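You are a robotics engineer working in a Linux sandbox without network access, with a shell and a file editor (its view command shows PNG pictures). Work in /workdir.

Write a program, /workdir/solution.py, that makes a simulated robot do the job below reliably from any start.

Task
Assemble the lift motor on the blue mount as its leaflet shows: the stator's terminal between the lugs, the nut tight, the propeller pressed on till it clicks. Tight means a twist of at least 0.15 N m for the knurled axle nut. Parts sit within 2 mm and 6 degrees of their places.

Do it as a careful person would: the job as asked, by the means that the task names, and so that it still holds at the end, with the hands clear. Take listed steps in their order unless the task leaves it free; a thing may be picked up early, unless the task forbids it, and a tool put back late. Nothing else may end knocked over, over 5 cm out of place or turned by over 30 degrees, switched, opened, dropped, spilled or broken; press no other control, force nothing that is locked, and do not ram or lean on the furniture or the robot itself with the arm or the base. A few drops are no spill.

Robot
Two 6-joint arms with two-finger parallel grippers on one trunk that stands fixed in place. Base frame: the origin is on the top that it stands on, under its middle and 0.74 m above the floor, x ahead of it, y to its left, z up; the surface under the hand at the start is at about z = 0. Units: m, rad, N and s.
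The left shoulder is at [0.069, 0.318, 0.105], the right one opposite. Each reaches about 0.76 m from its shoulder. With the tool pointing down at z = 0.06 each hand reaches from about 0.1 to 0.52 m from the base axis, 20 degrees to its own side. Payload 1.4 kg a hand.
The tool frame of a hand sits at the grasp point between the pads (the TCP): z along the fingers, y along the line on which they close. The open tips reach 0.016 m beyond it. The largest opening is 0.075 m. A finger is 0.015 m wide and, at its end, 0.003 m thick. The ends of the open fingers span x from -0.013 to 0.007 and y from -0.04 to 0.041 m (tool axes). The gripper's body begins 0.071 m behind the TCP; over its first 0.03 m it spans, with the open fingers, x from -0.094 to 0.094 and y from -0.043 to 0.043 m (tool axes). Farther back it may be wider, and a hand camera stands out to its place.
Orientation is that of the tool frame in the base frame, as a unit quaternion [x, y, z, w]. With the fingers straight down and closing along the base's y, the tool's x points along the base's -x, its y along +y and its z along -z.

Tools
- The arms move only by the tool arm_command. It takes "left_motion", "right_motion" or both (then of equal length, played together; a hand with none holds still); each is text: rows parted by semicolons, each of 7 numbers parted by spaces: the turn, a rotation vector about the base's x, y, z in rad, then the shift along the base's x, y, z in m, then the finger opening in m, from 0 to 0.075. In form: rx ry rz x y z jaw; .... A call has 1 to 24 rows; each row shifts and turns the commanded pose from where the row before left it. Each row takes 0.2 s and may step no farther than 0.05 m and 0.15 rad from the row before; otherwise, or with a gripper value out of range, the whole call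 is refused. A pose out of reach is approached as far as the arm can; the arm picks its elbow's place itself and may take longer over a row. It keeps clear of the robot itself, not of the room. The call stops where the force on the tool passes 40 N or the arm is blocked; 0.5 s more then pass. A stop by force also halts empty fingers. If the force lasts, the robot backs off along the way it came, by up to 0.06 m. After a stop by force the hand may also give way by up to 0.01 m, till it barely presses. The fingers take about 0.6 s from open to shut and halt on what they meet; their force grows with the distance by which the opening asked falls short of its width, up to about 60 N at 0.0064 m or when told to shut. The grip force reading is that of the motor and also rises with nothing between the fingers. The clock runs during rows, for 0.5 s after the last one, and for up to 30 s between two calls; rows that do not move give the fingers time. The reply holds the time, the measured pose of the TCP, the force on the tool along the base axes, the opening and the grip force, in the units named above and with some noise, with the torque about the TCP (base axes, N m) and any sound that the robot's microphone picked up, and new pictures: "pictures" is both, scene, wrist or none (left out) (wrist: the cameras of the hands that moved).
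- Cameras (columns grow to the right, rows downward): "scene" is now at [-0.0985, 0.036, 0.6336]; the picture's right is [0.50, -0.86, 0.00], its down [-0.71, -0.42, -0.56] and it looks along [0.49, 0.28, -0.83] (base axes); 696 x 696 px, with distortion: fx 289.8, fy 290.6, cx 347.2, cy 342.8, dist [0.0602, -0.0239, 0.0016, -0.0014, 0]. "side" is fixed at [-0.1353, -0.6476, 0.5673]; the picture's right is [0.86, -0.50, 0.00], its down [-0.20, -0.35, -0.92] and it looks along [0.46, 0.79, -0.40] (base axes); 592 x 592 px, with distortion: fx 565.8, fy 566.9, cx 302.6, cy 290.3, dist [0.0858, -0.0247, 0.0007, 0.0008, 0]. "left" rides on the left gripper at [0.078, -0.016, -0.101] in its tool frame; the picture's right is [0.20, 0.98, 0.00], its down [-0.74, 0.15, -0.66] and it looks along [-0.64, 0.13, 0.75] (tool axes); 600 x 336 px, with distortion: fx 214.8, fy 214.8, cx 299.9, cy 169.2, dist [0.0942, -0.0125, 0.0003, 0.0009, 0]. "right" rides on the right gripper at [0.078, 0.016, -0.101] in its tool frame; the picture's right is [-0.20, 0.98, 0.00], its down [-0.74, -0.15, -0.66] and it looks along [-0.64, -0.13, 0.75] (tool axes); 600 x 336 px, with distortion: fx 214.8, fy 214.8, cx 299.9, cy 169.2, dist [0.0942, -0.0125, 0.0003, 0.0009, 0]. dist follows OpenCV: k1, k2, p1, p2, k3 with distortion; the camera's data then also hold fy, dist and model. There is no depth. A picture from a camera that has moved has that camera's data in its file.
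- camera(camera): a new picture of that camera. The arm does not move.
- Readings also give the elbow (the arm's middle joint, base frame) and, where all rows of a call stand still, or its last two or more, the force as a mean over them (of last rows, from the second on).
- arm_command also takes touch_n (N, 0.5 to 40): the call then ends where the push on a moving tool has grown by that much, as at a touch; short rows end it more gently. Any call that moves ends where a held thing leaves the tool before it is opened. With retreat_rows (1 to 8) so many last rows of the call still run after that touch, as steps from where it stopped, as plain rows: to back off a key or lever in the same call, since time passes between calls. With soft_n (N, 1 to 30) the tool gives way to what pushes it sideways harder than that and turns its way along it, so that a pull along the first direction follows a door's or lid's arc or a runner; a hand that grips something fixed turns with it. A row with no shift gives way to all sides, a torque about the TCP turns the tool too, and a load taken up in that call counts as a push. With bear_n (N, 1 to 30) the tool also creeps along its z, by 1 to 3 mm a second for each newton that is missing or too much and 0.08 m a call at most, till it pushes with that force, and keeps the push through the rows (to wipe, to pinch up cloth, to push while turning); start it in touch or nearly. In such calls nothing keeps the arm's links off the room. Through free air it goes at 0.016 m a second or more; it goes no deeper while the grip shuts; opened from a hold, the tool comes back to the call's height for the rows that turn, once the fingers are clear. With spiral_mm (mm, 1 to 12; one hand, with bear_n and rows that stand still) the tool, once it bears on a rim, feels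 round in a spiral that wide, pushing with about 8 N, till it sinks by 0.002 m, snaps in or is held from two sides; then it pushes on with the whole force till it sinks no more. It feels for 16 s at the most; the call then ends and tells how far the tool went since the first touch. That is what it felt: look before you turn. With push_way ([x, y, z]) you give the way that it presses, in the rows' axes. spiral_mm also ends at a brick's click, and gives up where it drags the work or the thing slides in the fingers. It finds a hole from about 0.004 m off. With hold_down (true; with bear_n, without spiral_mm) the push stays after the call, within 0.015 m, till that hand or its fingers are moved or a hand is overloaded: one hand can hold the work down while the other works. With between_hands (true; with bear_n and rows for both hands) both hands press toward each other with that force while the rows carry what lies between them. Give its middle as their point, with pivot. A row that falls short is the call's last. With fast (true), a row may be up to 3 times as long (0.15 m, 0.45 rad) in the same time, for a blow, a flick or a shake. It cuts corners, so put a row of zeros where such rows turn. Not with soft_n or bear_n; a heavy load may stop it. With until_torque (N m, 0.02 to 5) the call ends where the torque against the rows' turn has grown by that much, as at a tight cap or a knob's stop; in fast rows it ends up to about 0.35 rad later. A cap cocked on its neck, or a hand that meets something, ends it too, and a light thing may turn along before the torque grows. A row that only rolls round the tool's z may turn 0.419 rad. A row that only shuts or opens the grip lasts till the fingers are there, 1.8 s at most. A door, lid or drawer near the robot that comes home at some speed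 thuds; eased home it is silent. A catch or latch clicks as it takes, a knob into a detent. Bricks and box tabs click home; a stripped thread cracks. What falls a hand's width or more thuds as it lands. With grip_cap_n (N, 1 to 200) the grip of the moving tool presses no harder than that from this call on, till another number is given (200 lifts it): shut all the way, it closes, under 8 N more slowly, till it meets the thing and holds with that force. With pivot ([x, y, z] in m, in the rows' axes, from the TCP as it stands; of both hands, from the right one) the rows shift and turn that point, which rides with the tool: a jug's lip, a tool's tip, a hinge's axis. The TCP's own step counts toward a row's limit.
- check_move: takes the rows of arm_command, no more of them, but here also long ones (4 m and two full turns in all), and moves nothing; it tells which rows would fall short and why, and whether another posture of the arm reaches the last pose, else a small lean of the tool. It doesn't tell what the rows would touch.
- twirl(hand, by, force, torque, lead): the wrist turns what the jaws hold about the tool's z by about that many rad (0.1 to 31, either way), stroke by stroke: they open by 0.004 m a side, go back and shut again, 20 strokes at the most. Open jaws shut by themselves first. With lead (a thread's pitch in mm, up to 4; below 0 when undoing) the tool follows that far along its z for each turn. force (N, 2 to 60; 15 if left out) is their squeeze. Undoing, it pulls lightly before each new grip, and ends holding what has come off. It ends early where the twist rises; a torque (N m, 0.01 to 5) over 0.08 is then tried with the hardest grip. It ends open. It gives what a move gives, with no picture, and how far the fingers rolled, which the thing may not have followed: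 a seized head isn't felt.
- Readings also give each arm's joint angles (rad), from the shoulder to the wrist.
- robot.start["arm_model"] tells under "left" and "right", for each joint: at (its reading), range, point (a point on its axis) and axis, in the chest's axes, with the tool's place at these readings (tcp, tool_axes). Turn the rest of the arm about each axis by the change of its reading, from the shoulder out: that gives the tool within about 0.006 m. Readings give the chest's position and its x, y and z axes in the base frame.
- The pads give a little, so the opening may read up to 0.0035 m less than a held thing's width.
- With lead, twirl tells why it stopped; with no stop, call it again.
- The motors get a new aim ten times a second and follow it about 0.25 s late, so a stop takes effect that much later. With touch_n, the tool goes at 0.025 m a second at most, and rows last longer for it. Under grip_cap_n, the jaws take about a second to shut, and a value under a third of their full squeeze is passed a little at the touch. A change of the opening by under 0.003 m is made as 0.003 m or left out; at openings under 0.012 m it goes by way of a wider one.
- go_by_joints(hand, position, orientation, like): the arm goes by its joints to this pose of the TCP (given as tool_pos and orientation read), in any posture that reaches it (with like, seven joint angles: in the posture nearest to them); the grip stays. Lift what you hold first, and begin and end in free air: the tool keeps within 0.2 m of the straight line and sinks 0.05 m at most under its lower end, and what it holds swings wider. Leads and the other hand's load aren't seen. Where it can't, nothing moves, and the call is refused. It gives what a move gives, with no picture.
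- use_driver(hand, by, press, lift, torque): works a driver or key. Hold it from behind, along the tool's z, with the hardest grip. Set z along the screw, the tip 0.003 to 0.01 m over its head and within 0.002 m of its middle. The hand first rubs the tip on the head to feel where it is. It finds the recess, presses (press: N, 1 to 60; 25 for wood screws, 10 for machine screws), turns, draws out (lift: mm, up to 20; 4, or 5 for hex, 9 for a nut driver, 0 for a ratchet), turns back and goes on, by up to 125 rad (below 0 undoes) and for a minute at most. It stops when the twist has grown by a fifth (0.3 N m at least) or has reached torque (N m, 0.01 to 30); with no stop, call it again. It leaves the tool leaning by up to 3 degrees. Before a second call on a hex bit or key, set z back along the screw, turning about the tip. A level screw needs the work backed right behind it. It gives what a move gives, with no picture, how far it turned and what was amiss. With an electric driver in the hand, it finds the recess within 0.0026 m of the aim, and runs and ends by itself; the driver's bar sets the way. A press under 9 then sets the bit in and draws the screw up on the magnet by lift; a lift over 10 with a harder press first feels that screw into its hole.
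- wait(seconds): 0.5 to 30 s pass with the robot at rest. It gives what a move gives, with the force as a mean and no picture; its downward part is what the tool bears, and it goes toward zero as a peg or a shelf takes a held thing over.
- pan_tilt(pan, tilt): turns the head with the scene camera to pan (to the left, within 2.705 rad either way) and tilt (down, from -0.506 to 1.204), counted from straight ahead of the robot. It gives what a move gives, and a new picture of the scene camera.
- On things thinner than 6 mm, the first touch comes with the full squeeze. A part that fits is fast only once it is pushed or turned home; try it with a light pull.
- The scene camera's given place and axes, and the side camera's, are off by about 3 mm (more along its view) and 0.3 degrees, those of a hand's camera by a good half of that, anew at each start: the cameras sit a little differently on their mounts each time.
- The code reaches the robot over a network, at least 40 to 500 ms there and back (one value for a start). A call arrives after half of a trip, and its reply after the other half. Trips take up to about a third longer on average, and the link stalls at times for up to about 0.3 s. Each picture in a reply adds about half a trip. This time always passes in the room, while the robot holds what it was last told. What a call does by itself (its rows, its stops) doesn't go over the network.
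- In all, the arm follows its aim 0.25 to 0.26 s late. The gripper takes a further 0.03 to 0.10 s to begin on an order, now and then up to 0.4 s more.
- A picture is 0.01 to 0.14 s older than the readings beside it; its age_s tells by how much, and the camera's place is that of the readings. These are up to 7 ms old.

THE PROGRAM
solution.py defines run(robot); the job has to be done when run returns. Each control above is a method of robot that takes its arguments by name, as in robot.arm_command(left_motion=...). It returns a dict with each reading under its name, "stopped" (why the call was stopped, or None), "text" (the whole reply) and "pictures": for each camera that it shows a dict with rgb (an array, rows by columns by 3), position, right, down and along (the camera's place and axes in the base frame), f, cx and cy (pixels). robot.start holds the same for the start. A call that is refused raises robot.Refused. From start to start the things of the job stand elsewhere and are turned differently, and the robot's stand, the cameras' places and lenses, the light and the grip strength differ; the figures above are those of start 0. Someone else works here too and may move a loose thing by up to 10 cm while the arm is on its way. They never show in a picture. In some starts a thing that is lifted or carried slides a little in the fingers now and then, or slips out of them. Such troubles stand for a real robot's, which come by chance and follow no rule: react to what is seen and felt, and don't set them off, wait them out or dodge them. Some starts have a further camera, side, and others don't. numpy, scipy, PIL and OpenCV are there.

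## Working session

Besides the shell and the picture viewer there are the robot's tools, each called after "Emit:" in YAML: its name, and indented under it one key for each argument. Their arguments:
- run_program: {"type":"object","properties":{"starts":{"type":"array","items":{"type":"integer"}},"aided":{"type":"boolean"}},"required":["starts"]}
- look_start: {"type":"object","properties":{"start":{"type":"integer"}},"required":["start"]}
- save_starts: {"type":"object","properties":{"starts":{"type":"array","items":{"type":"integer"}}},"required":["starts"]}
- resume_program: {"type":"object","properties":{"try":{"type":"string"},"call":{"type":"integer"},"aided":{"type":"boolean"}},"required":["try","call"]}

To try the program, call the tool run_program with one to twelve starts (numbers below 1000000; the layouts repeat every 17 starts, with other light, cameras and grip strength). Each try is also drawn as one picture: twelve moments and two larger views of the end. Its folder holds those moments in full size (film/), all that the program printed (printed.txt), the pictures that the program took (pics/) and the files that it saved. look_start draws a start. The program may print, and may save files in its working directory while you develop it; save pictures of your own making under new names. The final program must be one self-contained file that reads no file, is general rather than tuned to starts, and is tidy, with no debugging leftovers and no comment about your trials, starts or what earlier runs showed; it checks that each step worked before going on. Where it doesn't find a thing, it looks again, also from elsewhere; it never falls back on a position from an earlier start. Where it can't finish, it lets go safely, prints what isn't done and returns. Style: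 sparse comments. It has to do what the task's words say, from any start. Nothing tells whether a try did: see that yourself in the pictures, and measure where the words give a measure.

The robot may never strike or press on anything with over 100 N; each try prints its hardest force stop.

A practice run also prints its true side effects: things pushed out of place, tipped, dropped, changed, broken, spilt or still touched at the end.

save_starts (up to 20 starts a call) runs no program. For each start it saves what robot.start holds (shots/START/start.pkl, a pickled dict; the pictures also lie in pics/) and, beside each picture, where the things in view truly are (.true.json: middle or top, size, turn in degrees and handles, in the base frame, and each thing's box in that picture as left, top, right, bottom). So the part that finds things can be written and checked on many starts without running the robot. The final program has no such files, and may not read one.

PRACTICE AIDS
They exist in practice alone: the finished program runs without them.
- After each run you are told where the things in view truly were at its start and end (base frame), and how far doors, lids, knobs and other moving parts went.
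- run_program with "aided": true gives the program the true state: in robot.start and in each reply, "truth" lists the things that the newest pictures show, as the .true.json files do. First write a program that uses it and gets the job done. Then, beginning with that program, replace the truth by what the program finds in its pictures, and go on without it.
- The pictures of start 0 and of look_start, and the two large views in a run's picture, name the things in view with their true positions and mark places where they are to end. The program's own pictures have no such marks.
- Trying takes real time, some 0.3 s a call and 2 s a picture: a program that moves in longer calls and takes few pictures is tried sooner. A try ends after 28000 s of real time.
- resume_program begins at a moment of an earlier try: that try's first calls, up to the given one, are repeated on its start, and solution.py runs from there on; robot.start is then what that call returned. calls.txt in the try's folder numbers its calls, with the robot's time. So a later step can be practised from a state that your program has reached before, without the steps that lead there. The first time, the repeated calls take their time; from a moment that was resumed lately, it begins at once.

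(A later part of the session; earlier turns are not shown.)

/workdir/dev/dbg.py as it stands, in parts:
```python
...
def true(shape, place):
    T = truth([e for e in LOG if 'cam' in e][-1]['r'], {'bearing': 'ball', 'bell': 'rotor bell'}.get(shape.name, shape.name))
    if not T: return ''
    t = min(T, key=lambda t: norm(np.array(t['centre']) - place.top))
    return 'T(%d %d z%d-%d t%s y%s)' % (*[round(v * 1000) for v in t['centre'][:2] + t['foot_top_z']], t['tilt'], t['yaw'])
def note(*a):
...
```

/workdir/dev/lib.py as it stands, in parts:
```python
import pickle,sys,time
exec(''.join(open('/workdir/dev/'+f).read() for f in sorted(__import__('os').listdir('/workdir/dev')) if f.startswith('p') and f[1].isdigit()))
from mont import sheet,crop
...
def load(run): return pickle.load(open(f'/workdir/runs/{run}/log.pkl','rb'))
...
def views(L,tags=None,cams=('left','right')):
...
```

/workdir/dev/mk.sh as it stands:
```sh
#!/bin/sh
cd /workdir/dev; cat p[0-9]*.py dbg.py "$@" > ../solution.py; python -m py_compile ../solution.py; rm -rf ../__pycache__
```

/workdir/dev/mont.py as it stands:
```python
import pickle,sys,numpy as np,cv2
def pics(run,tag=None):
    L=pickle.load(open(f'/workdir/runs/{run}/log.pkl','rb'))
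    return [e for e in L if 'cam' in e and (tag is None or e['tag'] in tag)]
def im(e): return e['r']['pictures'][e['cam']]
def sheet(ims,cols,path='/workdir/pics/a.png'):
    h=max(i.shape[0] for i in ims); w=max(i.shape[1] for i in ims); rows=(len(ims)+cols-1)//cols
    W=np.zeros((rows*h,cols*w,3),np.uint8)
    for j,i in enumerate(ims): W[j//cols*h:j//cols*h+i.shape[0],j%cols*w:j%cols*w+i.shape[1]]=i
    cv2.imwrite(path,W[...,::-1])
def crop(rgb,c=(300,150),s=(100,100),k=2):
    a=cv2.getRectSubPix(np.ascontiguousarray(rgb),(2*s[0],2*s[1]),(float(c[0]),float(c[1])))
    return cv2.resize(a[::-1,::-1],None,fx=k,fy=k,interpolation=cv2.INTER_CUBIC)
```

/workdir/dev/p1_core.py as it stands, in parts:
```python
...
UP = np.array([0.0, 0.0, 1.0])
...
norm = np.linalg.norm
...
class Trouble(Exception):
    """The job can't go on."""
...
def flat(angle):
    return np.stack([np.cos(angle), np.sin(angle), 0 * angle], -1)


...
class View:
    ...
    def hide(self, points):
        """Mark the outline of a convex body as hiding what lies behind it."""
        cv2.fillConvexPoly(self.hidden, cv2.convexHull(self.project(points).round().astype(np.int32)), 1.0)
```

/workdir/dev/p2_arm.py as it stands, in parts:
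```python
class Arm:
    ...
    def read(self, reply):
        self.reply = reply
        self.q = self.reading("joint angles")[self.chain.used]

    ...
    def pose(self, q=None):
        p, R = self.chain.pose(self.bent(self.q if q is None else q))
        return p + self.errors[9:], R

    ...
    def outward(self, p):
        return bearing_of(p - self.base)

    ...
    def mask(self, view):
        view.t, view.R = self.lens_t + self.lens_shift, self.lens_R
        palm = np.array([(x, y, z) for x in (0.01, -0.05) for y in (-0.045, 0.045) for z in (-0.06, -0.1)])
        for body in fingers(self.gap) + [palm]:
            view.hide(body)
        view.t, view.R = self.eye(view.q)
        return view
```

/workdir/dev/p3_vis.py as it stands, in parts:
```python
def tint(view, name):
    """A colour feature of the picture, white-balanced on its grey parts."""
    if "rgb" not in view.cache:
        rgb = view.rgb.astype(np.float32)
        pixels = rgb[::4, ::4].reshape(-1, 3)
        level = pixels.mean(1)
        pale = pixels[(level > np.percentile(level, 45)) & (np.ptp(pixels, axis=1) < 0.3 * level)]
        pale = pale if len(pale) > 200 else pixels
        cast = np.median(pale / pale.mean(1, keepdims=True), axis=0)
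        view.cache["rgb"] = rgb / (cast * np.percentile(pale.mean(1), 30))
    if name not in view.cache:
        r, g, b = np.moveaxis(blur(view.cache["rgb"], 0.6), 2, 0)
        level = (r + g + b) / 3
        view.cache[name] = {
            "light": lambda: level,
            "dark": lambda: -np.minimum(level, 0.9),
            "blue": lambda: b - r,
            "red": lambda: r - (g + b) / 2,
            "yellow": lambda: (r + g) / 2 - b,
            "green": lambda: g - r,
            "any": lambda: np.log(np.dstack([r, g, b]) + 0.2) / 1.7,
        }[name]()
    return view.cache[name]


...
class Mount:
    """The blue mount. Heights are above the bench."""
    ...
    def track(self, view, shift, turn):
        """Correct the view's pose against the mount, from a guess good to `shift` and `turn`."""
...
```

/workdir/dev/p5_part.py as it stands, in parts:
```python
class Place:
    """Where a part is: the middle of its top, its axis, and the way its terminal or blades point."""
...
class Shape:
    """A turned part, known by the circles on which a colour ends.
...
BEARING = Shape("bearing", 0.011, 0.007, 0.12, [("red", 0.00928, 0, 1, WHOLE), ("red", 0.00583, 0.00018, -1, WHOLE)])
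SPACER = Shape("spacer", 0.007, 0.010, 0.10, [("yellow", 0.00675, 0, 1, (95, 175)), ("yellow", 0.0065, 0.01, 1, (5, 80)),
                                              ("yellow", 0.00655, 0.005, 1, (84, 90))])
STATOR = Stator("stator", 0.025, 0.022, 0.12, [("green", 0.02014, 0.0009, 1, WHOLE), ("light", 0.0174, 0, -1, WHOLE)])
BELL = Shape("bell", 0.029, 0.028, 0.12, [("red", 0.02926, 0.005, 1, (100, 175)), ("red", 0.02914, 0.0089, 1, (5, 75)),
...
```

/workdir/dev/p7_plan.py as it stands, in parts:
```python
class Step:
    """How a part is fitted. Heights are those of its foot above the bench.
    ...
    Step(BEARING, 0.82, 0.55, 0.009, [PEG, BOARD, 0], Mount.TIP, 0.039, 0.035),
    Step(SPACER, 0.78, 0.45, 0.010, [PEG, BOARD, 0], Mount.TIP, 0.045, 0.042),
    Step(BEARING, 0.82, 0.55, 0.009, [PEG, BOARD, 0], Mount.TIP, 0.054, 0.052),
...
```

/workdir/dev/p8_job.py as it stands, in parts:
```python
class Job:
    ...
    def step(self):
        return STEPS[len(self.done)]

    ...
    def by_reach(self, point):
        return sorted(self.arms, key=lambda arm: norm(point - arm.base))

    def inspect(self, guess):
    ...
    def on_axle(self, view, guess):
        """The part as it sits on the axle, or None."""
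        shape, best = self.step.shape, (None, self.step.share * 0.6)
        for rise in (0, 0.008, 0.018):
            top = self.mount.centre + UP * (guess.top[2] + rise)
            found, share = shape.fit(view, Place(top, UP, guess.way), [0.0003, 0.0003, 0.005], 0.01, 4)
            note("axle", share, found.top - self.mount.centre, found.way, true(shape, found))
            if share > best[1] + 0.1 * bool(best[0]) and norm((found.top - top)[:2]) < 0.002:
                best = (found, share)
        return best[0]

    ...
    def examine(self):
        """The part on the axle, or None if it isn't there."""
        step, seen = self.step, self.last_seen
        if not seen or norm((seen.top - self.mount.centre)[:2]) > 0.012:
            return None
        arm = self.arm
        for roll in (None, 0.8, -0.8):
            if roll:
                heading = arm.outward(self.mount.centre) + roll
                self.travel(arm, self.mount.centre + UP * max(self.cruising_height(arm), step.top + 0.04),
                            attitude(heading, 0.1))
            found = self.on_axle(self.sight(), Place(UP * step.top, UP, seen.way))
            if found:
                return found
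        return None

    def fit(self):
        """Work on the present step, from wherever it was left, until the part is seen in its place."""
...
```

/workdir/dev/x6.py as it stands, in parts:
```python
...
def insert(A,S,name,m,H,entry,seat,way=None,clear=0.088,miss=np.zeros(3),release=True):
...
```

View /workdir/pics/a.png

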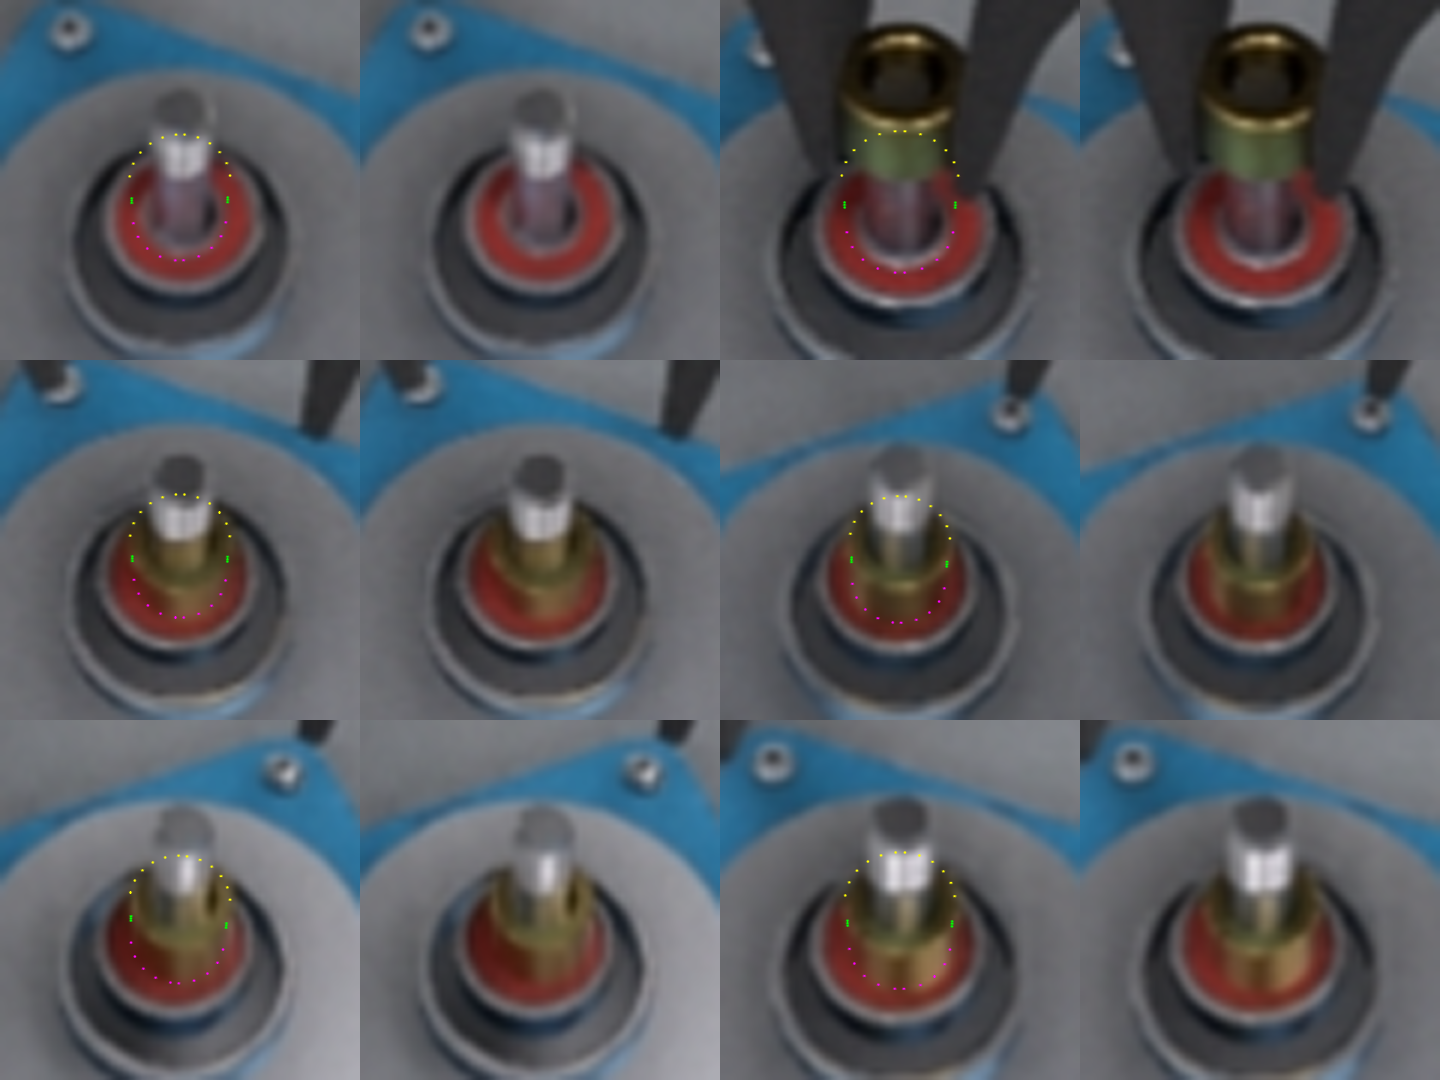

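```bash
cd /workdir/dev; python - <<'E'
s=open('p3_vis.py').read()
s=s.replace("""            "green": lambda: g - r,
""","""            "green": lambda: g - r,
            "brass": lambda: (g - b) / (level + 0.3),
""")
open('p3_vis.py','w').write(s)
E
cat > /tmp/a.py <<'E'
import sys; sys.path.insert(0,'/workdir/dev')
from lib import *
def note(*a): pass
L=load('010_start0'); arms,V=views(L)
ims=[]
for col,con,rr in (('yellow',.1,0),('brass',.1,0),('brass',.08,0),('brass',.08,0.0002)):
  S=Shape("spacer", 0.007, 0.010, con, [(col, 0.00675+rr, 0, 1, (95, 175)), (col, 0.0065+rr, 0.01, 1, (5, 80)),(col, 0.00655+rr, 0.005, 1, (84, 90))])
  print(col,con,rr)
  for v in V:
    v.hidden[:]=0; v.A.errors,v.A.lens_shift=v.e['cal']; v.A.reply={'left_finger_gap':v.gap}; v.A.mask(v)
    T=[t for t in v.e['r']['truth'] if 'spacer' in t['name']]
    if v.i in (37,63,65,67,69):
        m=Mount(*v.e['mount']); m.track(v,0.004,0.015)
        top=m.centre+UP*0.052
        rim=m.centre+flat(np.linspace(0,6,12))*0.0045
        v.hide(np.r_[rim+UP*0.052,rim+UP*m.TIP])
        o=[]
        for rise in (0,.008,.018):
            f,sh=S.fit(v,Place(top+UP*rise),[0.0003,0.0003,0.005],0.01,4); o.append('%.2f z%.1f b%.2f'%(sh,f.top[2]*1000,v.debug[3][5]))
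        print(v.i,o)
    if v.i in (40,43,45,47,51,53,55,58):
        t=T[0]; top=np.r_[t['centre'][:2],t['foot_top_z'][1]]
        if v.i>50: m=Mount(*v.e['mount']); m.track(v,0.004,0.015); top=top-[0.001,0.002,0]
        f,sh=S.fit(v,Place(top),[0.01,0.01,0.005],0.01,14); print('   ',v.i,'%.2f'%sh,(f.top-top)*1000,'%.2f'%v.debug[3][5])
for v in V:
    if v.i in (37,45,47,55,58,63,65,69):
        ims.append(crop(np.repeat(np.clip(128+tint(v,'brass')*400,0,255).astype(np.uint8)[...,None],3,2),(300,150),(60,60),3))
sheet(ims,4)
E
python /tmp/a.py
```

```text
yellow 0.1 0
37 ['0.18 z51.5 b0.00', '0.14 z59.9 b-0.01', '0.17 z69.0 b0.00']
    40 0.96 [-0.602  0.936 -0.289] -0.00
    43 0.82 [ 0.055  2.01  -0.439] -0.00
    45 0.79 [ 0.296  2.023 -0.795] -0.00
    47 0.62 [ 0.952  1.942 -1.905] -0.03
    51 0.57 [ 0.527  0.129 -0.192] -0.00
    53 0.54 [ 0.73   0.695 -1.156] -0.02
    55 0.85 [ 0.88   0.73  -2.352] -0.04
    58 0.62 [-0.052 -0.831 -1.138] -0.02
63 ['0.14 z53.9 b0.01', '0.00 z59.8 b-0.00', '0.22 z71.4 b0.01']
65 ['0.23 z53.5 b0.01', '0.09 z59.7 b0.02', '0.14 z69.8 b0.00']
67 ['0.19 z53.4 b0.01', '0.14 z60.7 b0.01', '0.14 z69.6 b-0.00']
69 ['0.18 z53.2 b0.00', '0.14 z60.1 b0.01', '0.09 z69.0 b-0.00']Traceback (most recent call last):
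  File "/tmp/a.py", line 10, in <module>
    v.hidden[:]=0; v.A.errors,v.A.lens_shift=v.e['cal']; v.A.reply={'left_finger_gap':v.gap}; v.A.mask(v)
                                                                                              ~~~~~~~~^^^
  File "<string>", line 372, in mask
  File "<string>", line 211, in gap
  File "<string>", line 203, in reading
KeyError: 'right_finger_gap'
```

View /workdir/pics/a.png

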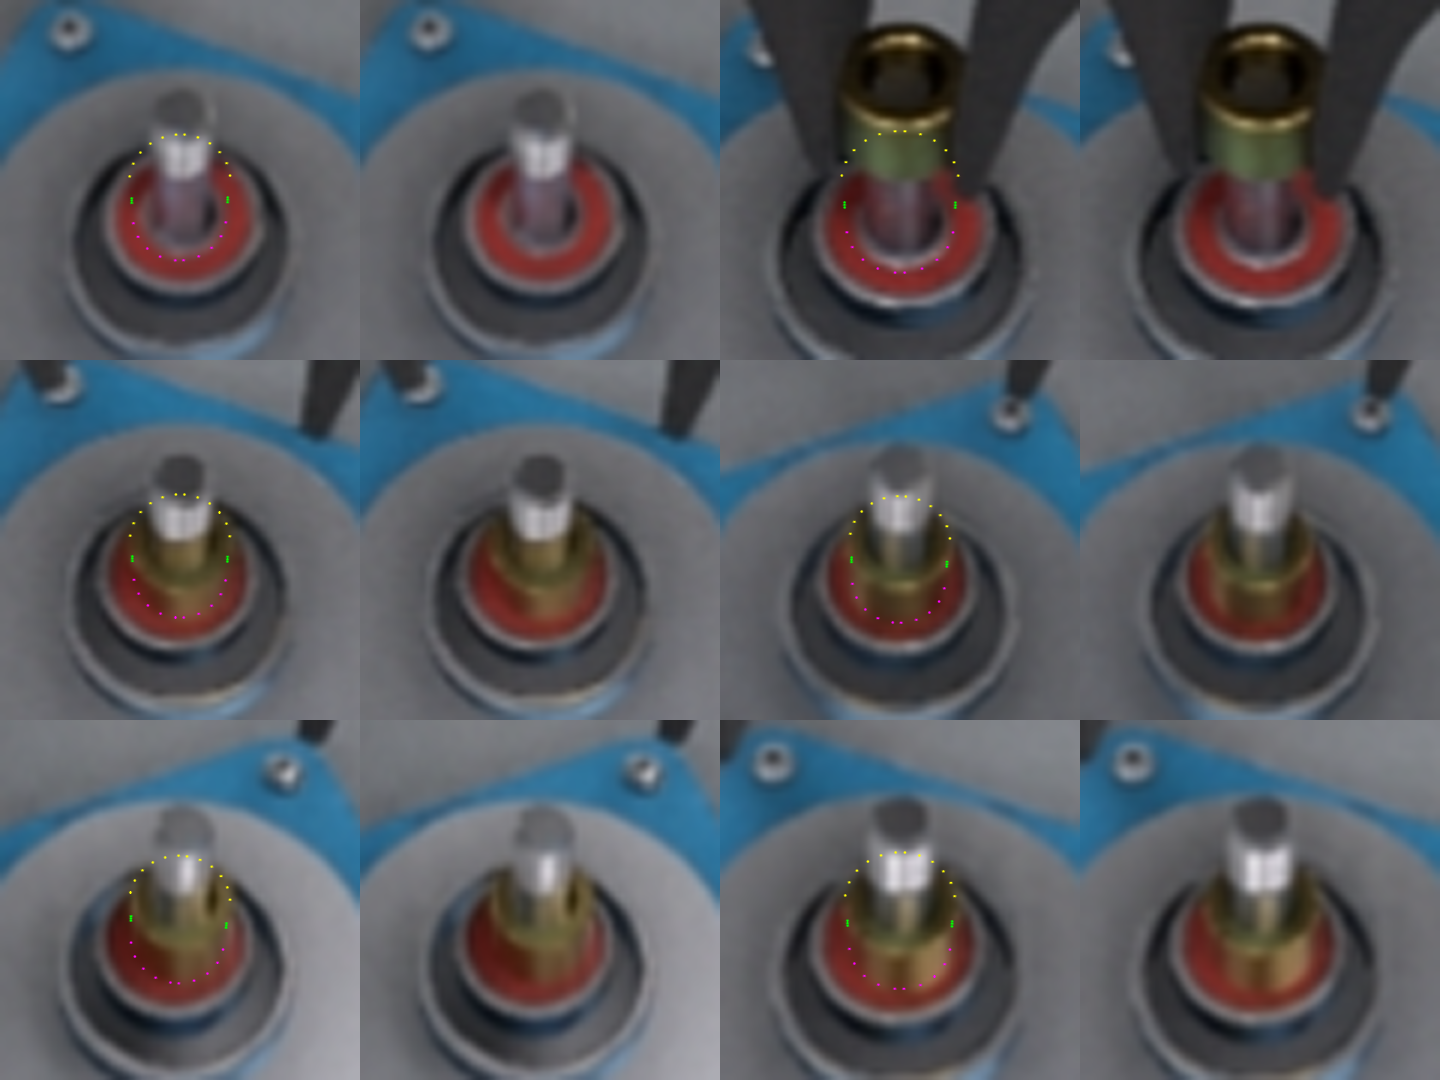

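```bash
cd /workdir/dev; sed -i "s/v.A.reply={'left_finger_gap':v.gap}/v.A.reply={v.side+'_finger_gap':v.gap}/" /tmp/a.py; python /tmp/a.py | tail -42
```

```text
brass 0.1 0
37 ['0.00 z52.0 b0.00', '0.00 z60.0 b0.00', '0.26 z69.4 b0.00']
    40 0.89 [-0.406  0.869 -0.939] -0.03
    43 1.00 [ 0.876  1.295 -2.009] -0.04
    45 0.89 [ 0.746  1.694 -1.293] -0.02
    47 1.00 [ 1.081  2.302 -1.435] -0.02
    51 0.93 [ 1.935  0.744 -2.613] -0.04
    53 0.92 [ 1.142  0.884 -2.006] -0.03
    55 0.86 [-0.06   0.907 -0.946] -0.01
    58 0.85 [ 0.285 -0.036 -1.298] -0.02
63 ['0.43 z53.1 b0.04', '0.29 z58.0 b0.01', '0.22 z71.3 b0.01']
65 ['0.64 z51.8 b0.05', '0.32 z56.4 b0.03', '0.05 z69.8 b0.00']
67 ['0.62 z52.7 b0.01', '0.27 z57.8 b-0.01', '0.13 z69.6 b-0.00']
69 ['0.77 z51.7 b0.04', '0.32 z58.7 b0.03', '0.13 z67.5 b-0.00']
brass 0.08 0
37 ['0.00 z52.0 b0.00', '0.00 z60.0 b0.00', '0.26 z69.4 b0.00']
    40 0.89 [-0.405  0.869 -0.94 ] -0.03
    43 1.00 [ 0.876  1.295 -2.009] -0.04
    45 0.89 [ 0.733  1.707 -1.272] -0.02
    47 1.00 [ 1.081  2.302 -1.435] -0.02
    51 0.93 [ 1.935  0.744 -2.613] -0.04
    53 0.92 [ 1.124  0.878 -1.986] -0.03
    55 0.85 [-0.046  0.875 -0.934] -0.01
    58 0.85 [ 0.285 -0.036 -1.298] -0.02
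63 ['0.43 z53.1 b0.04', '0.29 z58.0 b0.01', '0.22 z71.3 b0.01']
65 ['0.64 z51.8 b0.05', '0.23 z57.4 b0.03', '0.09 z69.8 b0.01']
67 ['0.62 z52.7 b0.01', '0.27 z57.8 b-0.01', '0.14 z70.1 b-0.00']
69 ['0.77 z51.7 b0.04', '0.36 z58.4 b0.02', '0.13 z67.5 b-0.00']
brass 0.08 0.0002
37 ['0.00 z52.0 b0.00', '0.00 z60.0 b0.00', '0.26 z69.2 b-0.00']
    40 0.86 [-0.05   0.403 -1.895] -0.07
    43 0.89 [ 1.599  0.776 -3.402] -0.07
    45 0.89 [ 1.656  0.961 -2.847] -0.05
    47 0.92 [ 1.415  1.86  -2.147] -0.03
    51 0.57 [ 0.661  0.806 -1.491] -0.02
    53 0.64 [ 0.801  1.099 -1.699] -0.03
    55 0.79 [ 0.059  1.203 -1.256] -0.02
    58 0.92 [ 0.933  0.284 -2.299] -0.03
63 ['0.52 z52.5 b0.03', '0.18 z58.1 b0.00', '0.26 z71.1 b0.00']
65 ['0.77 z51.8 b0.02', '0.14 z57.4 b0.02', '0.13 z69.8 b0.01']
67 ['0.59 z52.5 b-0.00', '0.27 z54.2 b0.00', '0.12 z68.0 b-0.01']
69 ['0.82 z51.8 b0.01', '0.18 z58.6 b0.02', '0.12 z67.4 b-0.01']
```

View /workdir/pics/a.png

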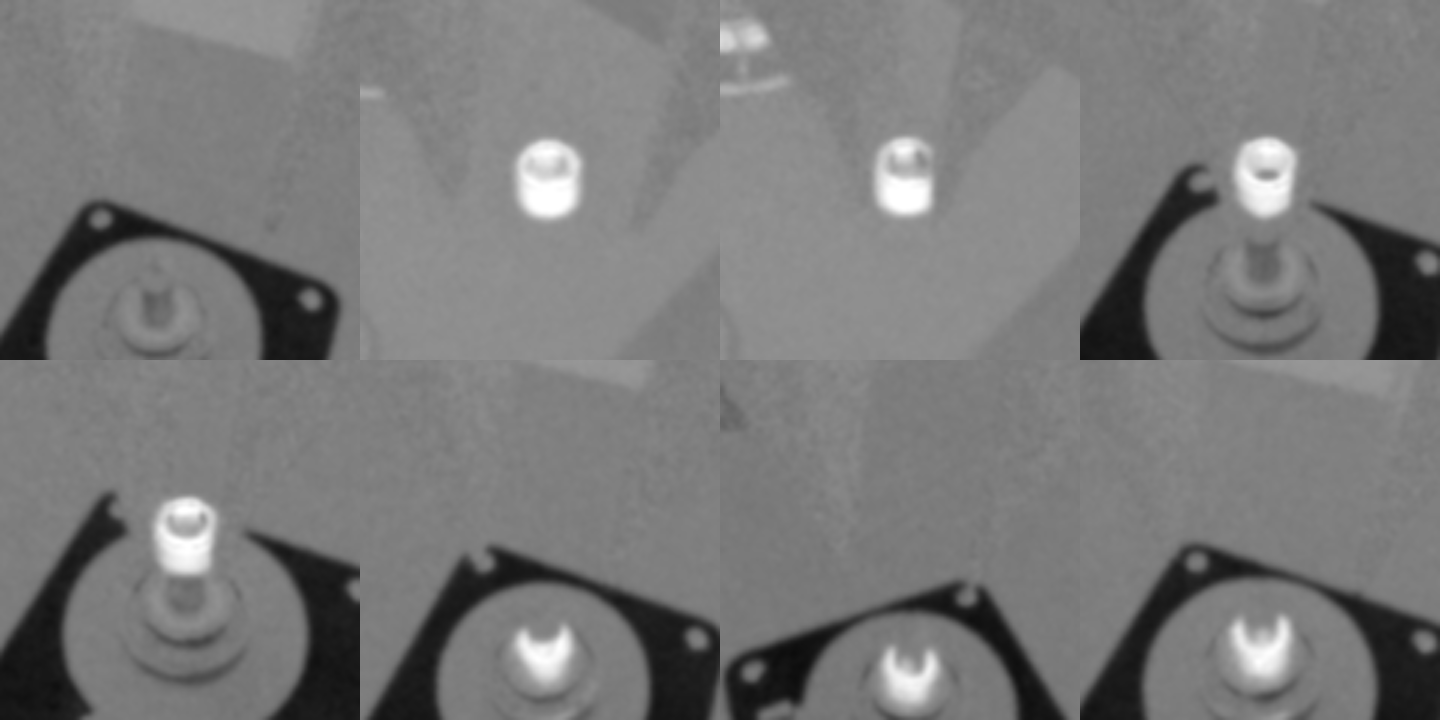

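```bash
cd /workdir/dev; python - <<'E'
s=open('p5_part.py').read()
a=s.index('SPACER = Shape('); b=s.index('STATOR = Stator')
s=s[:a]+'''SPACER = Shape("spacer", 0.007, 0.010, 0.10, [("brass", 0.00665, 0, 1, (95, 175)), ("brass", 0.0064, 0.01, 1, (5, 80)),
                                              ("brass", 0.00645, 0.005, 1, (84, 90))])
'''+s[b:]
open('p5_part.py','w').write(s)
s=open('p7_plan.py').read()
s=s.replace("Step(SPACER, 0.78, 0.45,","Step(SPACER, 0.78, 0.55,")
open('p7_plan.py','w').write(s)
s=open('p8_job.py').read()
s=s.replace("""        return sorted(self.arms, key=lambda arm: norm(point - arm.base))
""","""        able = [arm for arm in self.arms if norm(self.mount.centre - arm.base) < 0.49]
        if not able:
            raise Trouble("the mount is out of reach")
        return sorted(able, key=lambda arm: norm(point - arm.base))
""")
s=s.replace("""        shape, best = self.step.shape, (None, self.step.share * 0.6)
""","""        shape, best = self.step.shape, (None, self.step.share * 0.6)
        if self.step.top < Mount.TIP:
            rim = self.mount.centre + flat(np.linspace(0, 6, 12)) * 0.0045
            view.hide(np.r_[rim + UP * self.step.top, rim + UP * Mount.TIP])
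""")
s=s.replace("""        for roll in (None, 0.8, -0.8):
            if roll:
                heading = arm.outward(self.mount.centre) + roll
""","""        for roll in (0, 0.8, -0.8):
            if roll or norm((arm.pose()[0] - self.mount.centre)[:2]) > 0.02:
                heading = arm.outward(self.mount.centre) + roll
""")
open('p8_job.py','w').write(s)
E
./mk.sh
```

```text
(no output)
```

Emit:
run_program:
  starts: [0]
  aided: true

```text
start 0: the program ran to its end; ended at 3696 s after 632 calls; force stops 0; side effects: none; picture: runs/011_start0/film.png
truly, at the start (base frame, m): ball bearing middle [0.211, 0.18, 0.022], turned 98.0 degrees; ball bearing middle [0.27, 0.188, 0.022], turned 98.0 degrees; brass bearing spacer middle [0.218, 0.126, 0.023], turned 98.0 degrees; copper-wound stator middle [0.3, 0.125, 0.019], turned 79.0 degrees; rotor bell middle [0.188, 0.401, 0.014], turned 139.0 degrees; knurled axle nut middle [0.396, 0.115, 0.018], turned 98.0 degrees; spinner propeller middle [0.303, 0.545, 0.02], turned -76.0 degrees; quadcopter hub plate middle [0.325, -0.37, 0.024], turned -90.0 degrees; quadcopter leaflet middle [0.596, -0.37, 0.133], turned -90.0 degrees; white motor arm middle [0.38, -0.07, 0.039], turned 90.0 degrees; arm board middle [0.347, -0.07, 0.009], turned -90.0 degrees; top plate middle [0.462, -0.07, 0.023], turned 0.0 degrees; red motor arm middle [0.324, -0.07, 0.039], turned 90.0 degrees; white motor arm middle [0.268, -0.07, 0.039], turned 90.0 degrees; red motor arm middle [0.212, -0.07, 0.039], turned 90.0 degrees; flight controller middle [0.412, -0.615, 0.016], turned -90.0 degrees
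truly, at the end (base frame, m): ball bearing middle [0.317, 0.35, 0.055], turned 53.0 degrees; ball bearing middle [0.317, 0.35, 0.038], turned 57.0 degrees; brass bearing spacer middle [0.317, 0.35, 0.047], turned 101.0 degrees; copper-wound stator middle [0.309, 0.35, 0.041], turned -91.0 degrees; rotor bell middle [0.317, 0.35, 0.051], turned -48.0 degrees; knurled axle nut middle [0.317, 0.35, 0.069], turned -163.0 degrees; spinner propeller middle [0.303, 0.545, 0.02], turned -76.0 degrees; quadcopter hub plate middle [0.325, -0.37, 0.024], turned -90.0 degrees; quadcopter leaflet middle [0.596, -0.37, 0.133], turned -90.0 degrees; flight controller middle [0.412, -0.615, 0.016], turned -90.0 degrees; clip-in battery middle [0.472, -0.612, 0.021], turned -90.0 degrees; orange push-on propeller middle [0.357, -0.675, 0.022], turned 0.0 degrees; green push-on propeller middle [0.307, -0.675, 0.022], turned 0.0 degrees; green push-on propeller middle [0.257, -0.675, 0.022], turned 0.0 degrees; propeller board middle [0.347, -0.675, 0.014], turned -90.0 degrees; orange push-on propeller middle [0.207, -0.675, 0.022], turned 0.0 degrees
Not done: nut, propeller (nut: it doesn't come tight).
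calls 630 clock [3689.6] ["292 MISHAP it doesn't come tight", "345 MISHAP it doesn't come tight", "398 MISHAP it doesn't come tight", "453 MISHAP it doesn't come tight", "516 MISHAP it doesn't come tight", "   ! 566 twirl ['stopped: the grip shut on nothing']", "573 MISHAP it doesn't come tight", "630 MISHAP it doesn't come tight"]
```

```bash
cd /workdir; sed -n '/== spacer/,/== nut 1/p' runs/011_start0/notes.txt | cut -c1-150 | head -230
```

```text
38 == spacer 0
41 inspect 0.852 0.923 [218.0 127.0 24.9] None T(218 126 z18-28 t0 y98.0)
41 plan left 0.120 0.030 0.000 0.000
44 measure 1.000 [218.2 128.2 26.4] [0.0 0.0] None T(218 126 z18-28 t0 y98.0)
44  miss [3.0 -1.9 6.0]
46 measure 1.000 [218.8 129.2 27.1] [0.2 0.3] None T(218 126 z18-28 t0 y98.0)
46  miss [-1.7 1.1 -1.3]
48 measure 0.885 [218.1 128.5 26.9] [0.0 0.0] None T(218 126 z18-28 t0 y98.0)
48  miss [-0.1 -0.2 2.0]
49 grip 0.012
50  held 0.917 [0.5 0.5 4.0] [-19.2 -3.3] 1.000 [0.8 0.5 3.7]
54  held 0.917 [0.4 0.5 4.0] [-19.1 -3.5] 0.917 [0.3 0.5 4.3]
54  foot 166 [1.5 2.0 87.7] [7.0 -11.3] T(318 352 z89-99 t0 y157.0)
56  held 0.833 [0.4 0.5 4.0] [-19.1 -3.9] 0.833 [0.5 0.5 4.2]
56  foot 151 [-1.2 -0.9 73.2] [7.0 -0.7] T(315 349 z74-85 t1 y158.0)
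58  held 0.750 [0.5 0.5 4.0] [-19.1 -4.0] 0.833 [0.6 0.5 4.2]
58  foot 153 [1.9 0.4 76.7] [-21.1 -10.9] T(318 350 z78-88 t2 y158.0)
60  held 0.750 [0.6 0.5 4.0] [-19.0 -3.9] 0.833 [0.6 0.5 4.2]
60  foot 153 [1.9 0.4 76.7] [-20.6 -11.2] T(318 350 z78-88 t2 y158.0)
62  held 0.833 [0.7 0.5 4.0] [-19.1 -4.1] 0.833 [0.7 0.5 4.0]
62  foot 153 [0.8 -0.1 76.8] [-14.4 -8.4] T(317 350 z78-88 t1 y158.0)
63  enter [-0.7 -0.4 67.2] [-1.6 -0.5 0.7]
64  enter [-0.0 -0.7 63.3] [600.0 500.0 600.0]
65  held 1.000 [0.6 0.5 4.0] [-19.1 -4.4] 0.917 [0.7 0.5 4.0]
65  foot 147 [0.4 -0.3 63.1] [34.7 0.6] T(317 350 z64-75 t2 y158.0)
66  lower [0.5 -0.1 46.2] [3.7 1.0 2.3]
70 axle 0.650 [0.0 -0.0 51.8] None T(317 350 z42-52 t0 y157.0)
70 axle 0.250 [-0.0 -0.0 57.4] None T(317 350 z42-52 t0 y157.0)
70 axle 0.143 [-0.0 -0.0 68.6] None T(317 350 z42-52 t0 y157.0)
70 == bearing 0
73 inspect 0.795 1.000 [209.5 181.6 23.1] None T(211 180 z18-25 t0 y98.0)
73 plan left 0.120 0.030 0.000 0.000
76 measure 1.000 [209.8 182.3 23.5] [-0.0 -0.1] None T(211 180 z18-25 t0 y98.0)
76  miss [2.3 -0.6 3.5]
78 measure 1.000 [208.4 183.4 25.0] [0.2 -0.3] None T(211 180 z18-25 t0 y98.0)
78  miss [-0.7 -0.8 1.4]
79 grip 0.020
80  held 1.000 [0.5 0.6 5.6] [-28.2 4.7] 1.000 [0.4 0.6 5.6]
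84  held 1.000 [0.8 0.5 5.6] [-28.1 5.4] 1.000 [0.5 0.5 6.0]
84  foot 159 [3.7 1.7 85.5] [5.0 -8.8] T(320 352 z86-93 t0 y145.0)
86  held 1.000 [0.8 0.5 5.6] [-27.0 5.4] 1.000 [0.4 0.5 6.1]
86  foot 152 [0.4 -1.9 86.0] [16.6 8.9] T(317 348 z86-94 t1 y145.0)
88  held 1.000 [0.8 0.5 5.7] [-27.3 5.5] 1.000 [0.3 0.6 6.4]
88  foot 142 [-3.4 -1.6 74.3] [7.5 0.6] T(313 348 z75-82 t0 y146.0)
90  held 1.000 [0.8 0.5 5.7] [-26.5 4.8] 1.000 [0.6 0.5 5.9]
90  foot 145 [-0.1 0.5 73.2] [-7.7 -10.3] T(316 350 z74-81 t1 y146.0)
92  held 1.000 [0.8 0.5 5.7] [-24.4 4.0] 1.000 [0.5 0.6 6.0]
92  foot 147 [0.8 -0.2 73.1] [-14.1 -6.7] T(317 350 z73-81 t1 y146.0)
93  enter [-0.1 -0.1 68.1] [-1000.0 200.0 700.0]
94  enter [-1.1 -0.5 62.7] [-700.0 500.0 700.0]
95  held 0.957 [0.8 0.5 5.6] [-21.8 4.9] 1.000 [0.5 0.6 6.1]
95  foot 139 [-0.0 -0.4 62.8] [22.2 -0.6] T(317 350 z63-71 t1 y146.0)
96  lower [-0.5 -0.1 53.5] [4.8 0.5 1.0]
100 axle 0.947 [0.1 -0.2 58.4] None T(317 350 z52-59 t0 y146.0)
100 axle 0.947 [0.0 -0.2 58.7] None T(317 350 z52-59 t0 y146.0)
100 axle 0.071 [-0.0 -0.0 75.8] None T(317 350 z52-59 t0 y146.0)
100 == stator 0
103 inspect 0.755 0.906 [289.6 127.2 30.8] None T(300 125 z8-30 t0 y78.0)
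105 inspect 0.756 0.953 [289.5 126.7 31.3] None T(300 125 z8-30 t0 y78.0)
107 inspect 0.711 0.849 [289.8 127.0 30.8] [979.1 -203.4 -0.0] T(300 125 z8-30 t0 y78.0)
107 plan left 1.076 0.030 -1.131 1.385
110 measure 0.868 [289.9 129.6 32.2] [0.9 2.5] [980.6 -196.2 -0.4] T(300 125 z8-30 t0 y78.0)
110  miss [0.1 -0.2 2.1]
112 measure 0.840 [290.4 128.3 31.2] [4.3 3.6] [979.4 -202.1 -3.5] T(300 125 z8-30 t0 y78.0)
112  miss [0.8 -0.7 1.8]
113 grip 0.049
114  held 0.736 [0.1 0.4 1.2] [-21.7 3.6] 0.745 [-0.0 0.5 1.4]
119  held 0.708 [0.0 0.5 1.4] [-23.5 7.6] 0.726 [-0.3 0.6 1.9]
119  foot 136 [-3.3 -2.6 83.2] [5.3 1.5] T(306 348 z82-105 t1 y-90.0)
121  held 0.717 [-0.1 0.6 1.6] [-23.5 9.3] 0.708 [-0.3 0.6 1.9]
121  foot 124 [0.3 0.8 87.5] [-24.6 -20.4] T(309 351 z86-110 t1 y-90.0)
123  held 0.953 [0.0 0.5 1.5] [-18.4 9.5] 0.953 [-0.0 0.5 1.6]
123  foot 105 [-0.6 -0.5 38.0] [11.5 -4.3] T(309 349 z37-60 t1 y-90.0)
125  held 0.934 [0.0 0.5 1.5] [-15.9 8.1] 0.934 [-0.0 0.5 1.6]
125  foot 103 [0.9 0.4 40.5] [-0.7 -11.8] T(310 350 z40-62 t0 y-90.0)
126  enter [-1.3 -0.1 32.6] [-2.3 -1.0 -0.9]
127  enter [-1.6 0.1 30.9] [-1.9 -0.6 2.5]
128  enter [-1.7 0.0 30.6] [-3.1 -1.9 4.6]
129  enter [-1.5 -0.6 30.8] [-4.2 -0.6 6.8]
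130  held 0.915 [-0.0 0.5 1.6] [-12.5 6.2] 0.915 [-0.2 0.5 1.8]
130  foot 100 [-0.6 0.1 31.8] [62.7 3.7] T(309 350 z29-57 t4 y-90.0)
134 axle 1.000 [-0.2 -0.1 53.6] [-1000.0 7.9 0.9] T(309 351 z30-52 t0 y-90.0)
134 axle 1.000 [-0.2 -0.1 53.7] [-1000.0 7.8 0.7] T(309 351 z30-52 t0 y-90.0)
134 axle 0.142 [0.0 0.0 75.1] [-972.5 -232.8 0.1] T(309 351 z30-52 t0 y-90.0)
134 == bell 0
144 inspect 0.908 0.979 [188.8 399.1 24.2] None T(188 401 z0-28 t0 y139.0)
144 plan left 0.311 0.030 0.800 0.000
147 measure 0.990 [187.1 399.1 25.7] [-2.7 -7.9] None T(188 401 z0-28 t0 y139.0)
147  miss [-3.0 2.7 4.0]
149 measure 0.979 [186.6 399.7 25.9] [-1.4 -10.5] None T(188 401 z0-28 t0 y139.0)
149  miss [-0.4 0.7 -0.6]
151 measure 0.990 [186.3 399.0 27.0] [-8.1 -7.6] None T(188 401 z0-28 t0 y139.0)
151  miss [-2.2 -0.9 2.3]
153 measure 0.979 [185.8 398.8 27.0] [-4.3 -6.4] None T(188 401 z0-28 t0 y139.0)
153  miss [0.0 -0.4 -0.7]
154 grip 0.056
155  held 0.988 [1.0 0.8 -0.3] [-34.3 11.6] 0.988 [0.9 0.8 -0.2]
159  held 0.908 [0.9 0.7 -0.2] [-38.7 7.0] 0.908 [0.8 0.7 -0.0]
159  foot 113 [1.6 4.0 85.0] [9.1 1.9] T(318 354 z86-115 t0 y67.0)
161  held 0.920 [0.9 0.7 -0.1] [-38.9 4.3] 0.908 [0.7 0.7 0.1]
161  foot 110 [-0.9 0.2 85.5] [18.5 21.4] T(316 350 z86-116 t2 y67.0)
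163  held 0.966 [0.9 0.7 -0.1] [-38.3 2.7] 0.977 [0.9 0.7 -0.1]
163  foot 100 [-2.5 2.0 61.1] [3.2 -6.8] T(314 352 z63-91 t0 y67.0)
165  held 0.954 [0.9 0.7 -0.1] [-38.5 3.0] 0.954 [0.9 0.7 -0.2]
165  foot 104 [0.3 0.9 60.8] [-9.4 0.1] T(316 351 z62-91 t1 y67.0)
167  held 0.954 [0.9 0.7 -0.1] [-39.1 2.6] 0.954 [0.9 0.7 -0.1]
167  foot 105 [1.0 -0.3 61.3] [-11.1 7.7] T(317 349 z62-92 t1 y67.0)
168  enter [-0.0 -0.3 54.6] [-2.0 -0.8 -0.4]
169  enter [-1.0 -0.5 50.4] [-2.8 -0.1 -0.8]
170  held 0.920 [0.9 0.6 -0.1] [-38.2 1.0] 0.908 [0.8 0.7 0.0]
170  foot 97 [0.2 -0.1 50.5] [29.3 12.8] T(317 350 z51-82 t2 y67.0)
171  lower [-0.2 1.4 37.1] [3.1 0.3 -0.5]
175 axle 0.656 [0.1 0.2 62.9] None T(317 351 z36-65 t0 y67.0)
175 axle 0.271 [-0.1 0.2 65.4] None T(317 351 z36-65 t0 y67.0)
175 axle 0.133 [-0.0 0.0 79.3] None T(317 351 z36-65 t0 y67.0)
175 == nut 0
178 inspect 0.699 0.129 [391.9 112.9 25.3] None T(397 115 z8-27 t0 y98.0)
200 inspect 0.745 0.657 [395.2 112.0 24.4] None T(397 115 z8-27 t0 y98.0)
200 plan left 0.527 0.030 -1.000 0.000
203 measure 0.671 [394.7 112.5 25.2] [0.1 -0.2] None T(397 115 z8-27 t0 y98.0)
203  miss [-0.7 -0.7 6.3]
205 measure 0.743 [395.1 112.8 26.4] [-0.4 -0.7] None T(397 115 z8-27 t0 y98.0)
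205  miss [-2.3 0.8 -6.5]
207 measure 0.771 [394.8 112.7 25.5] [-0.2 -0.7] None T(397 115 z8-27 t0 y98.0)
207  miss [1.7 -1.2 2.9]
209 measure 0.643 [395.0 112.8 25.2] [-0.0 -0.7] None T(397 115 z8-27 t0 y98.0)
209  miss [1.7 -0.6 0.7]
211 measure 0.571 [395.4 114.1 26.3] [-0.1 -0.5] None T(397 115 z8-27 t0 y98.0)
211  miss [0.4 -0.2 0.6]
212 grip 0.025
213  held 0.600 [0.5 0.6 1.5] [-35.3 1.9] 0.639 [0.1 0.6 1.9]
217  held 0.683 [0.6 0.5 1.6] [-37.7 2.0] 0.667 [0.2 0.5 2.0]
217  foot 96 [-0.1 -1.7 83.8] [7.6 -5.5] T(317 348 z84-103 t0 y-165.0)
219  held 0.672 [0.6 0.6 1.6] [-40.4 2.2] 0.733 [0.5 0.5 1.6]
219  foot 96 [-2.2 -2.9 73.4] [6.0 1.5] T(314 347 z74-93 t1 y-165.0)
221  held 0.750 [0.6 0.5 1.6] [-41.4 1.3] 0.683 [0.4 0.4 1.7]
221  foot 95 [-0.5 -0.2 73.2] [2.2 -11.8] T(316 350 z73-93 t0 y-165.0)
223  held 0.617 [0.5 0.6 1.7] [-44.6 2.2] 0.700 [0.2 0.6 1.9]
223  foot 91 [2.1 1.3 77.1] [-21.0 -18.9] T(318 351 z77-97 t2 y-165.0)
225  held 0.650 [0.5 0.5 1.7] [-45.9 2.1] 0.617 [0.3 0.6 1.9]
225  foot 95 [0.5 -0.5 77.2] [-12.3 -7.0] T(317 349 z77-97 t2 y-165.0)
226  enter [-1.2 0.2 66.1] [-2.7 -0.4 0.1]
227  held 0.712 [-0.2 0.6 1.7] [-47.1 2.5] 0.767 [-0.4 0.6 1.9]
227  foot 95 [0.2 0.1 66.7] [28.0 -2.8] T(317 350 z67-86 t0 y-163.0)
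231 axle 0.514 [0.0 0.1 86.0] None T(317 350 z67-86 t0 y-162.0)
231 axle 0.500 [-0.0 0.0 86.2] None T(317 350 z67-86 t0 y-162.0)
231 axle 0.371 [-0.1 -0.0 87.5] None T(317 350 z67-86 t0 y-162.0)
233 axle 0.529 [-0.0 0.1 86.0] None T(317 350 z67-86 t0 y-162.0)
233 axle 0.514 [-0.1 0.0 86.2] None T(317 350 z67-86 t0 y-162.0)
233 axle 0.114 [-0.0 0.0 98.5] None T(317 350 z67-86 t0 y-162.0)
233  miss [-1.6 1.3 4.2]
235 axle 0.600 [0.0 -0.0 86.1] None T(317 350 z67-86 t0 y-162.0)
235 axle 0.157 [0.0 0.0 97.0] None T(317 350 z67-86 t0 y-162.0)
235 axle 0.171 [-0.0 -0.0 100.9] None T(317 350 z67-86 t0 y-162.0)
235  miss [2.4 -1.2 1.2]
237 axle 0.614 [0.0 -0.1 86.3] None T(317 350 z67-86 t0 y-162.0)
237 axle 0.543 [0.0 -0.0 86.9] None T(317 350 z67-86 t0 y-162.0)
237 axle 0.114 [-0.0 -0.0 101.2] None T(317 350 z67-86 t0 y-162.0)
237  miss [-1.5 -0.4 2.1]
237 nut [0.0 -0.1 86.3]
238 twirl None 17.453
240 axle 0.529 [-0.0 -0.1 82.9] None T(317 350 z64-83 t0 y-40.0)
240 axle 0.214 [-0.0 -0.0 94.5] None T(317 350 z64-83 t0 y-40.0)
240 axle 0.086 [-0.0 -0.0 97.9] None T(317 350 z64-83 t0 y-40.0)
240  miss [4.5 -0.4 -6.5]
242 axle 0.500 [0.0 -0.0 83.0] None T(317 350 z64-83 t0 y-40.0)
242 axle 0.457 [-0.0 -0.0 83.4] None T(317 350 z64-83 t0 y-40.0)
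242 axle 0.171 [-0.1 0.1 95.6] None T(317 350 z64-83 t0 y-40.0)
242  miss [4.2 -1.1 1.3]
244 axle 0.543 [0.0 -0.0 83.1] None T(317 350 z64-83 t0 y-40.0)
244 axle 0.557 [-0.0 -0.0 83.6] None T(317 350 z64-83 t0 y-40.0)
244 axle 0.143 [-0.0 -0.0 96.5] None T(317 350 z64-83 t0 y-40.0)
244  miss [0.5 -0.9 2.1]
246 axle 0.557 [0.0 -0.0 83.0] None T(317 350 z64-83 t0 y-40.0)
246 axle 0.429 [0.0 -0.0 83.8] None T(317 350 z64-83 t0 y-40.0)
246 axle 0.157 [-0.0 -0.0 97.8] None T(317 350 z64-83 t0 y-40.0)
246  miss [2.3 -0.6 0.3]
248 axle 0.514 [-0.0 -0.0 82.9] None T(317 350 z64-83 t0 y-40.0)
248 axle 0.486 [0.0 -0.0 83.6] None T(317 350 z64-83 t0 y-40.0)
248 axle 0.114 [0.0 -0.1 97.8] None T(317 350 z64-83 t0 y-40.0)
248  miss [0.9 -0.7 0.7]
248 nut [-0.0 -0.0 82.9]
249 twirl None 17.453
251 axle 0.329 [-0.0 -0.1 79.6] None T(317 350 z60-79 t0 y48.0)
251 axle 0.171 [-0.0 -0.0 84.6] None T(317 350 z60-79 t0 y48.0)
251 axle 0.100 [-0.0 -0.0 95.9] None T(317 350 z60-79 t0 y48.0)
251  miss [-4.6 -0.6 -5.3]
253 axle 0.371 [-0.0 -0.0 80.1] None T(317 350 z60-79 t0 y48.0)
253 axle 0.429 [-0.1 -0.1 81.3] None T(317 350 z60-79 t0 y48.0)
253 axle 0.171 [-0.0 0.0 94.4] None T(317 350 z60-79 t0 y48.0)
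253  miss [-0.9 0.2 0.9]
255 axle 0.443 [-0.0 0.0 79.4] None T(317 350 z60-79 t0 y48.0)
255 axle 0.186 [0.0 0.0 90.5] None T(317 350 z60-79 t0 y48.0)
255 axle 0.157 [-0.0 -0.0 94.5] None T(317 350 z60-79 t0 y48.0)
255  miss [-0.0 0.5 -0.6]
255 nut [-0.0 0.0 79.4]
   ! 256 twirl ['stopped: the twist at the wrist rose to the torque asked for']
256 twirl the twist at the wrist rose to the torque asked for 3.665
258 axle 0.386 [-0.0 0.0 79.2] None T(317 350 z60-79 t0 y-163.0)
258 axle 0.400 [-0.1 -0.0 81.5] None T(317 350 z60-79 t0 y-163.0)
258 axle 0.186 [-0.0 0.0 93.9] None T(317 350 z60-79 t0 y-163.0)
258  miss [-4.9 2.9 -0.7]
260 axle 0.343 [-0.0 0.0 79.4] None T(317 350 z60-79 t0 y-163.0)
260 axle 0.386 [-0.1 0.0 81.5] None T(317 350 z60-79 t0 y-163.0)
260 axle 0.157 [-0.0 -0.1 93.5] None T(317 350 z60-79 t0 y-163.0)
260  miss [-0.5 -1.0 -1.6]
262 axle 0.443 [0.0 -0.0 78.8] None T(317 350 z60-79 t0 y-163.0)
262 axle 0.143 [0.0 0.0 89.1] None T(317 350 z60-79 t0 y-163.0)
262 axle 0.143 [-0.0 -0.0 93.7] None T(317 350 z60-79 t0 y-163.0)
262  miss [-0.1 0.7 0.5]
262 nut [0.0 -0.0 78.8]
263 twirl None 17.453
265 axle 0.400 [-0.0 0.0 78.3] None T(317 350 z60-79 t0 y-163.0)
265 axle 0.371 [-0.0 -0.1 81.5] None T(317 350 z60-79 t0 y-163.0)
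265 axle 0.143 [-0.0 -0.1 93.9] None T(317 350 z60-79 t0 y-163.0)
265  miss [-3.1 -2.8 -0.8]
267 axle 0.386 [-0.0 0.1 78.7] None T(317 350 z60-79 t0 y-163.0)
267 axle 0.400 [-0.0 -0.0 81.5] None T(317 350 z60-79 t0 y-163.0)
267 axle 0.171 [-0.0 0.0 93.6] None T(317 350 z60-79 t0 y-163.0)
267  miss [-0.7 -0.7 -1.0]
269 axle 0.414 [0.0 -0.0 78.7] None T(317 350 z60-79 t0 y-163.0)
269 axle 0.129 [0.0 0.0 89.7] None T(317 350 z60-79 t0 y-163.0)
269 axle 0.129 [-0.0 -0.0 92.8] None T(317 350 z60-79 t0 y-163.0)
269  miss [2.7 -0.2 0.6]
271 axle 0.457 [-0.0 -0.0 78.8] None T(317 350 z60-79 t0 y-163.0)
271 axle 0.343 [-0.0 -0.1 80.2] None T(317 350 z60-79 t0 y-163.0)
271 axle 0.157 [-0.0 -0.1 94.2] None T(317 350 z60-79 t0 y-163.0)
271  miss [1.0 0.2 0.8]
271 nut [-0.0 -0.0 78.8]
272 twirl None 17.453
```

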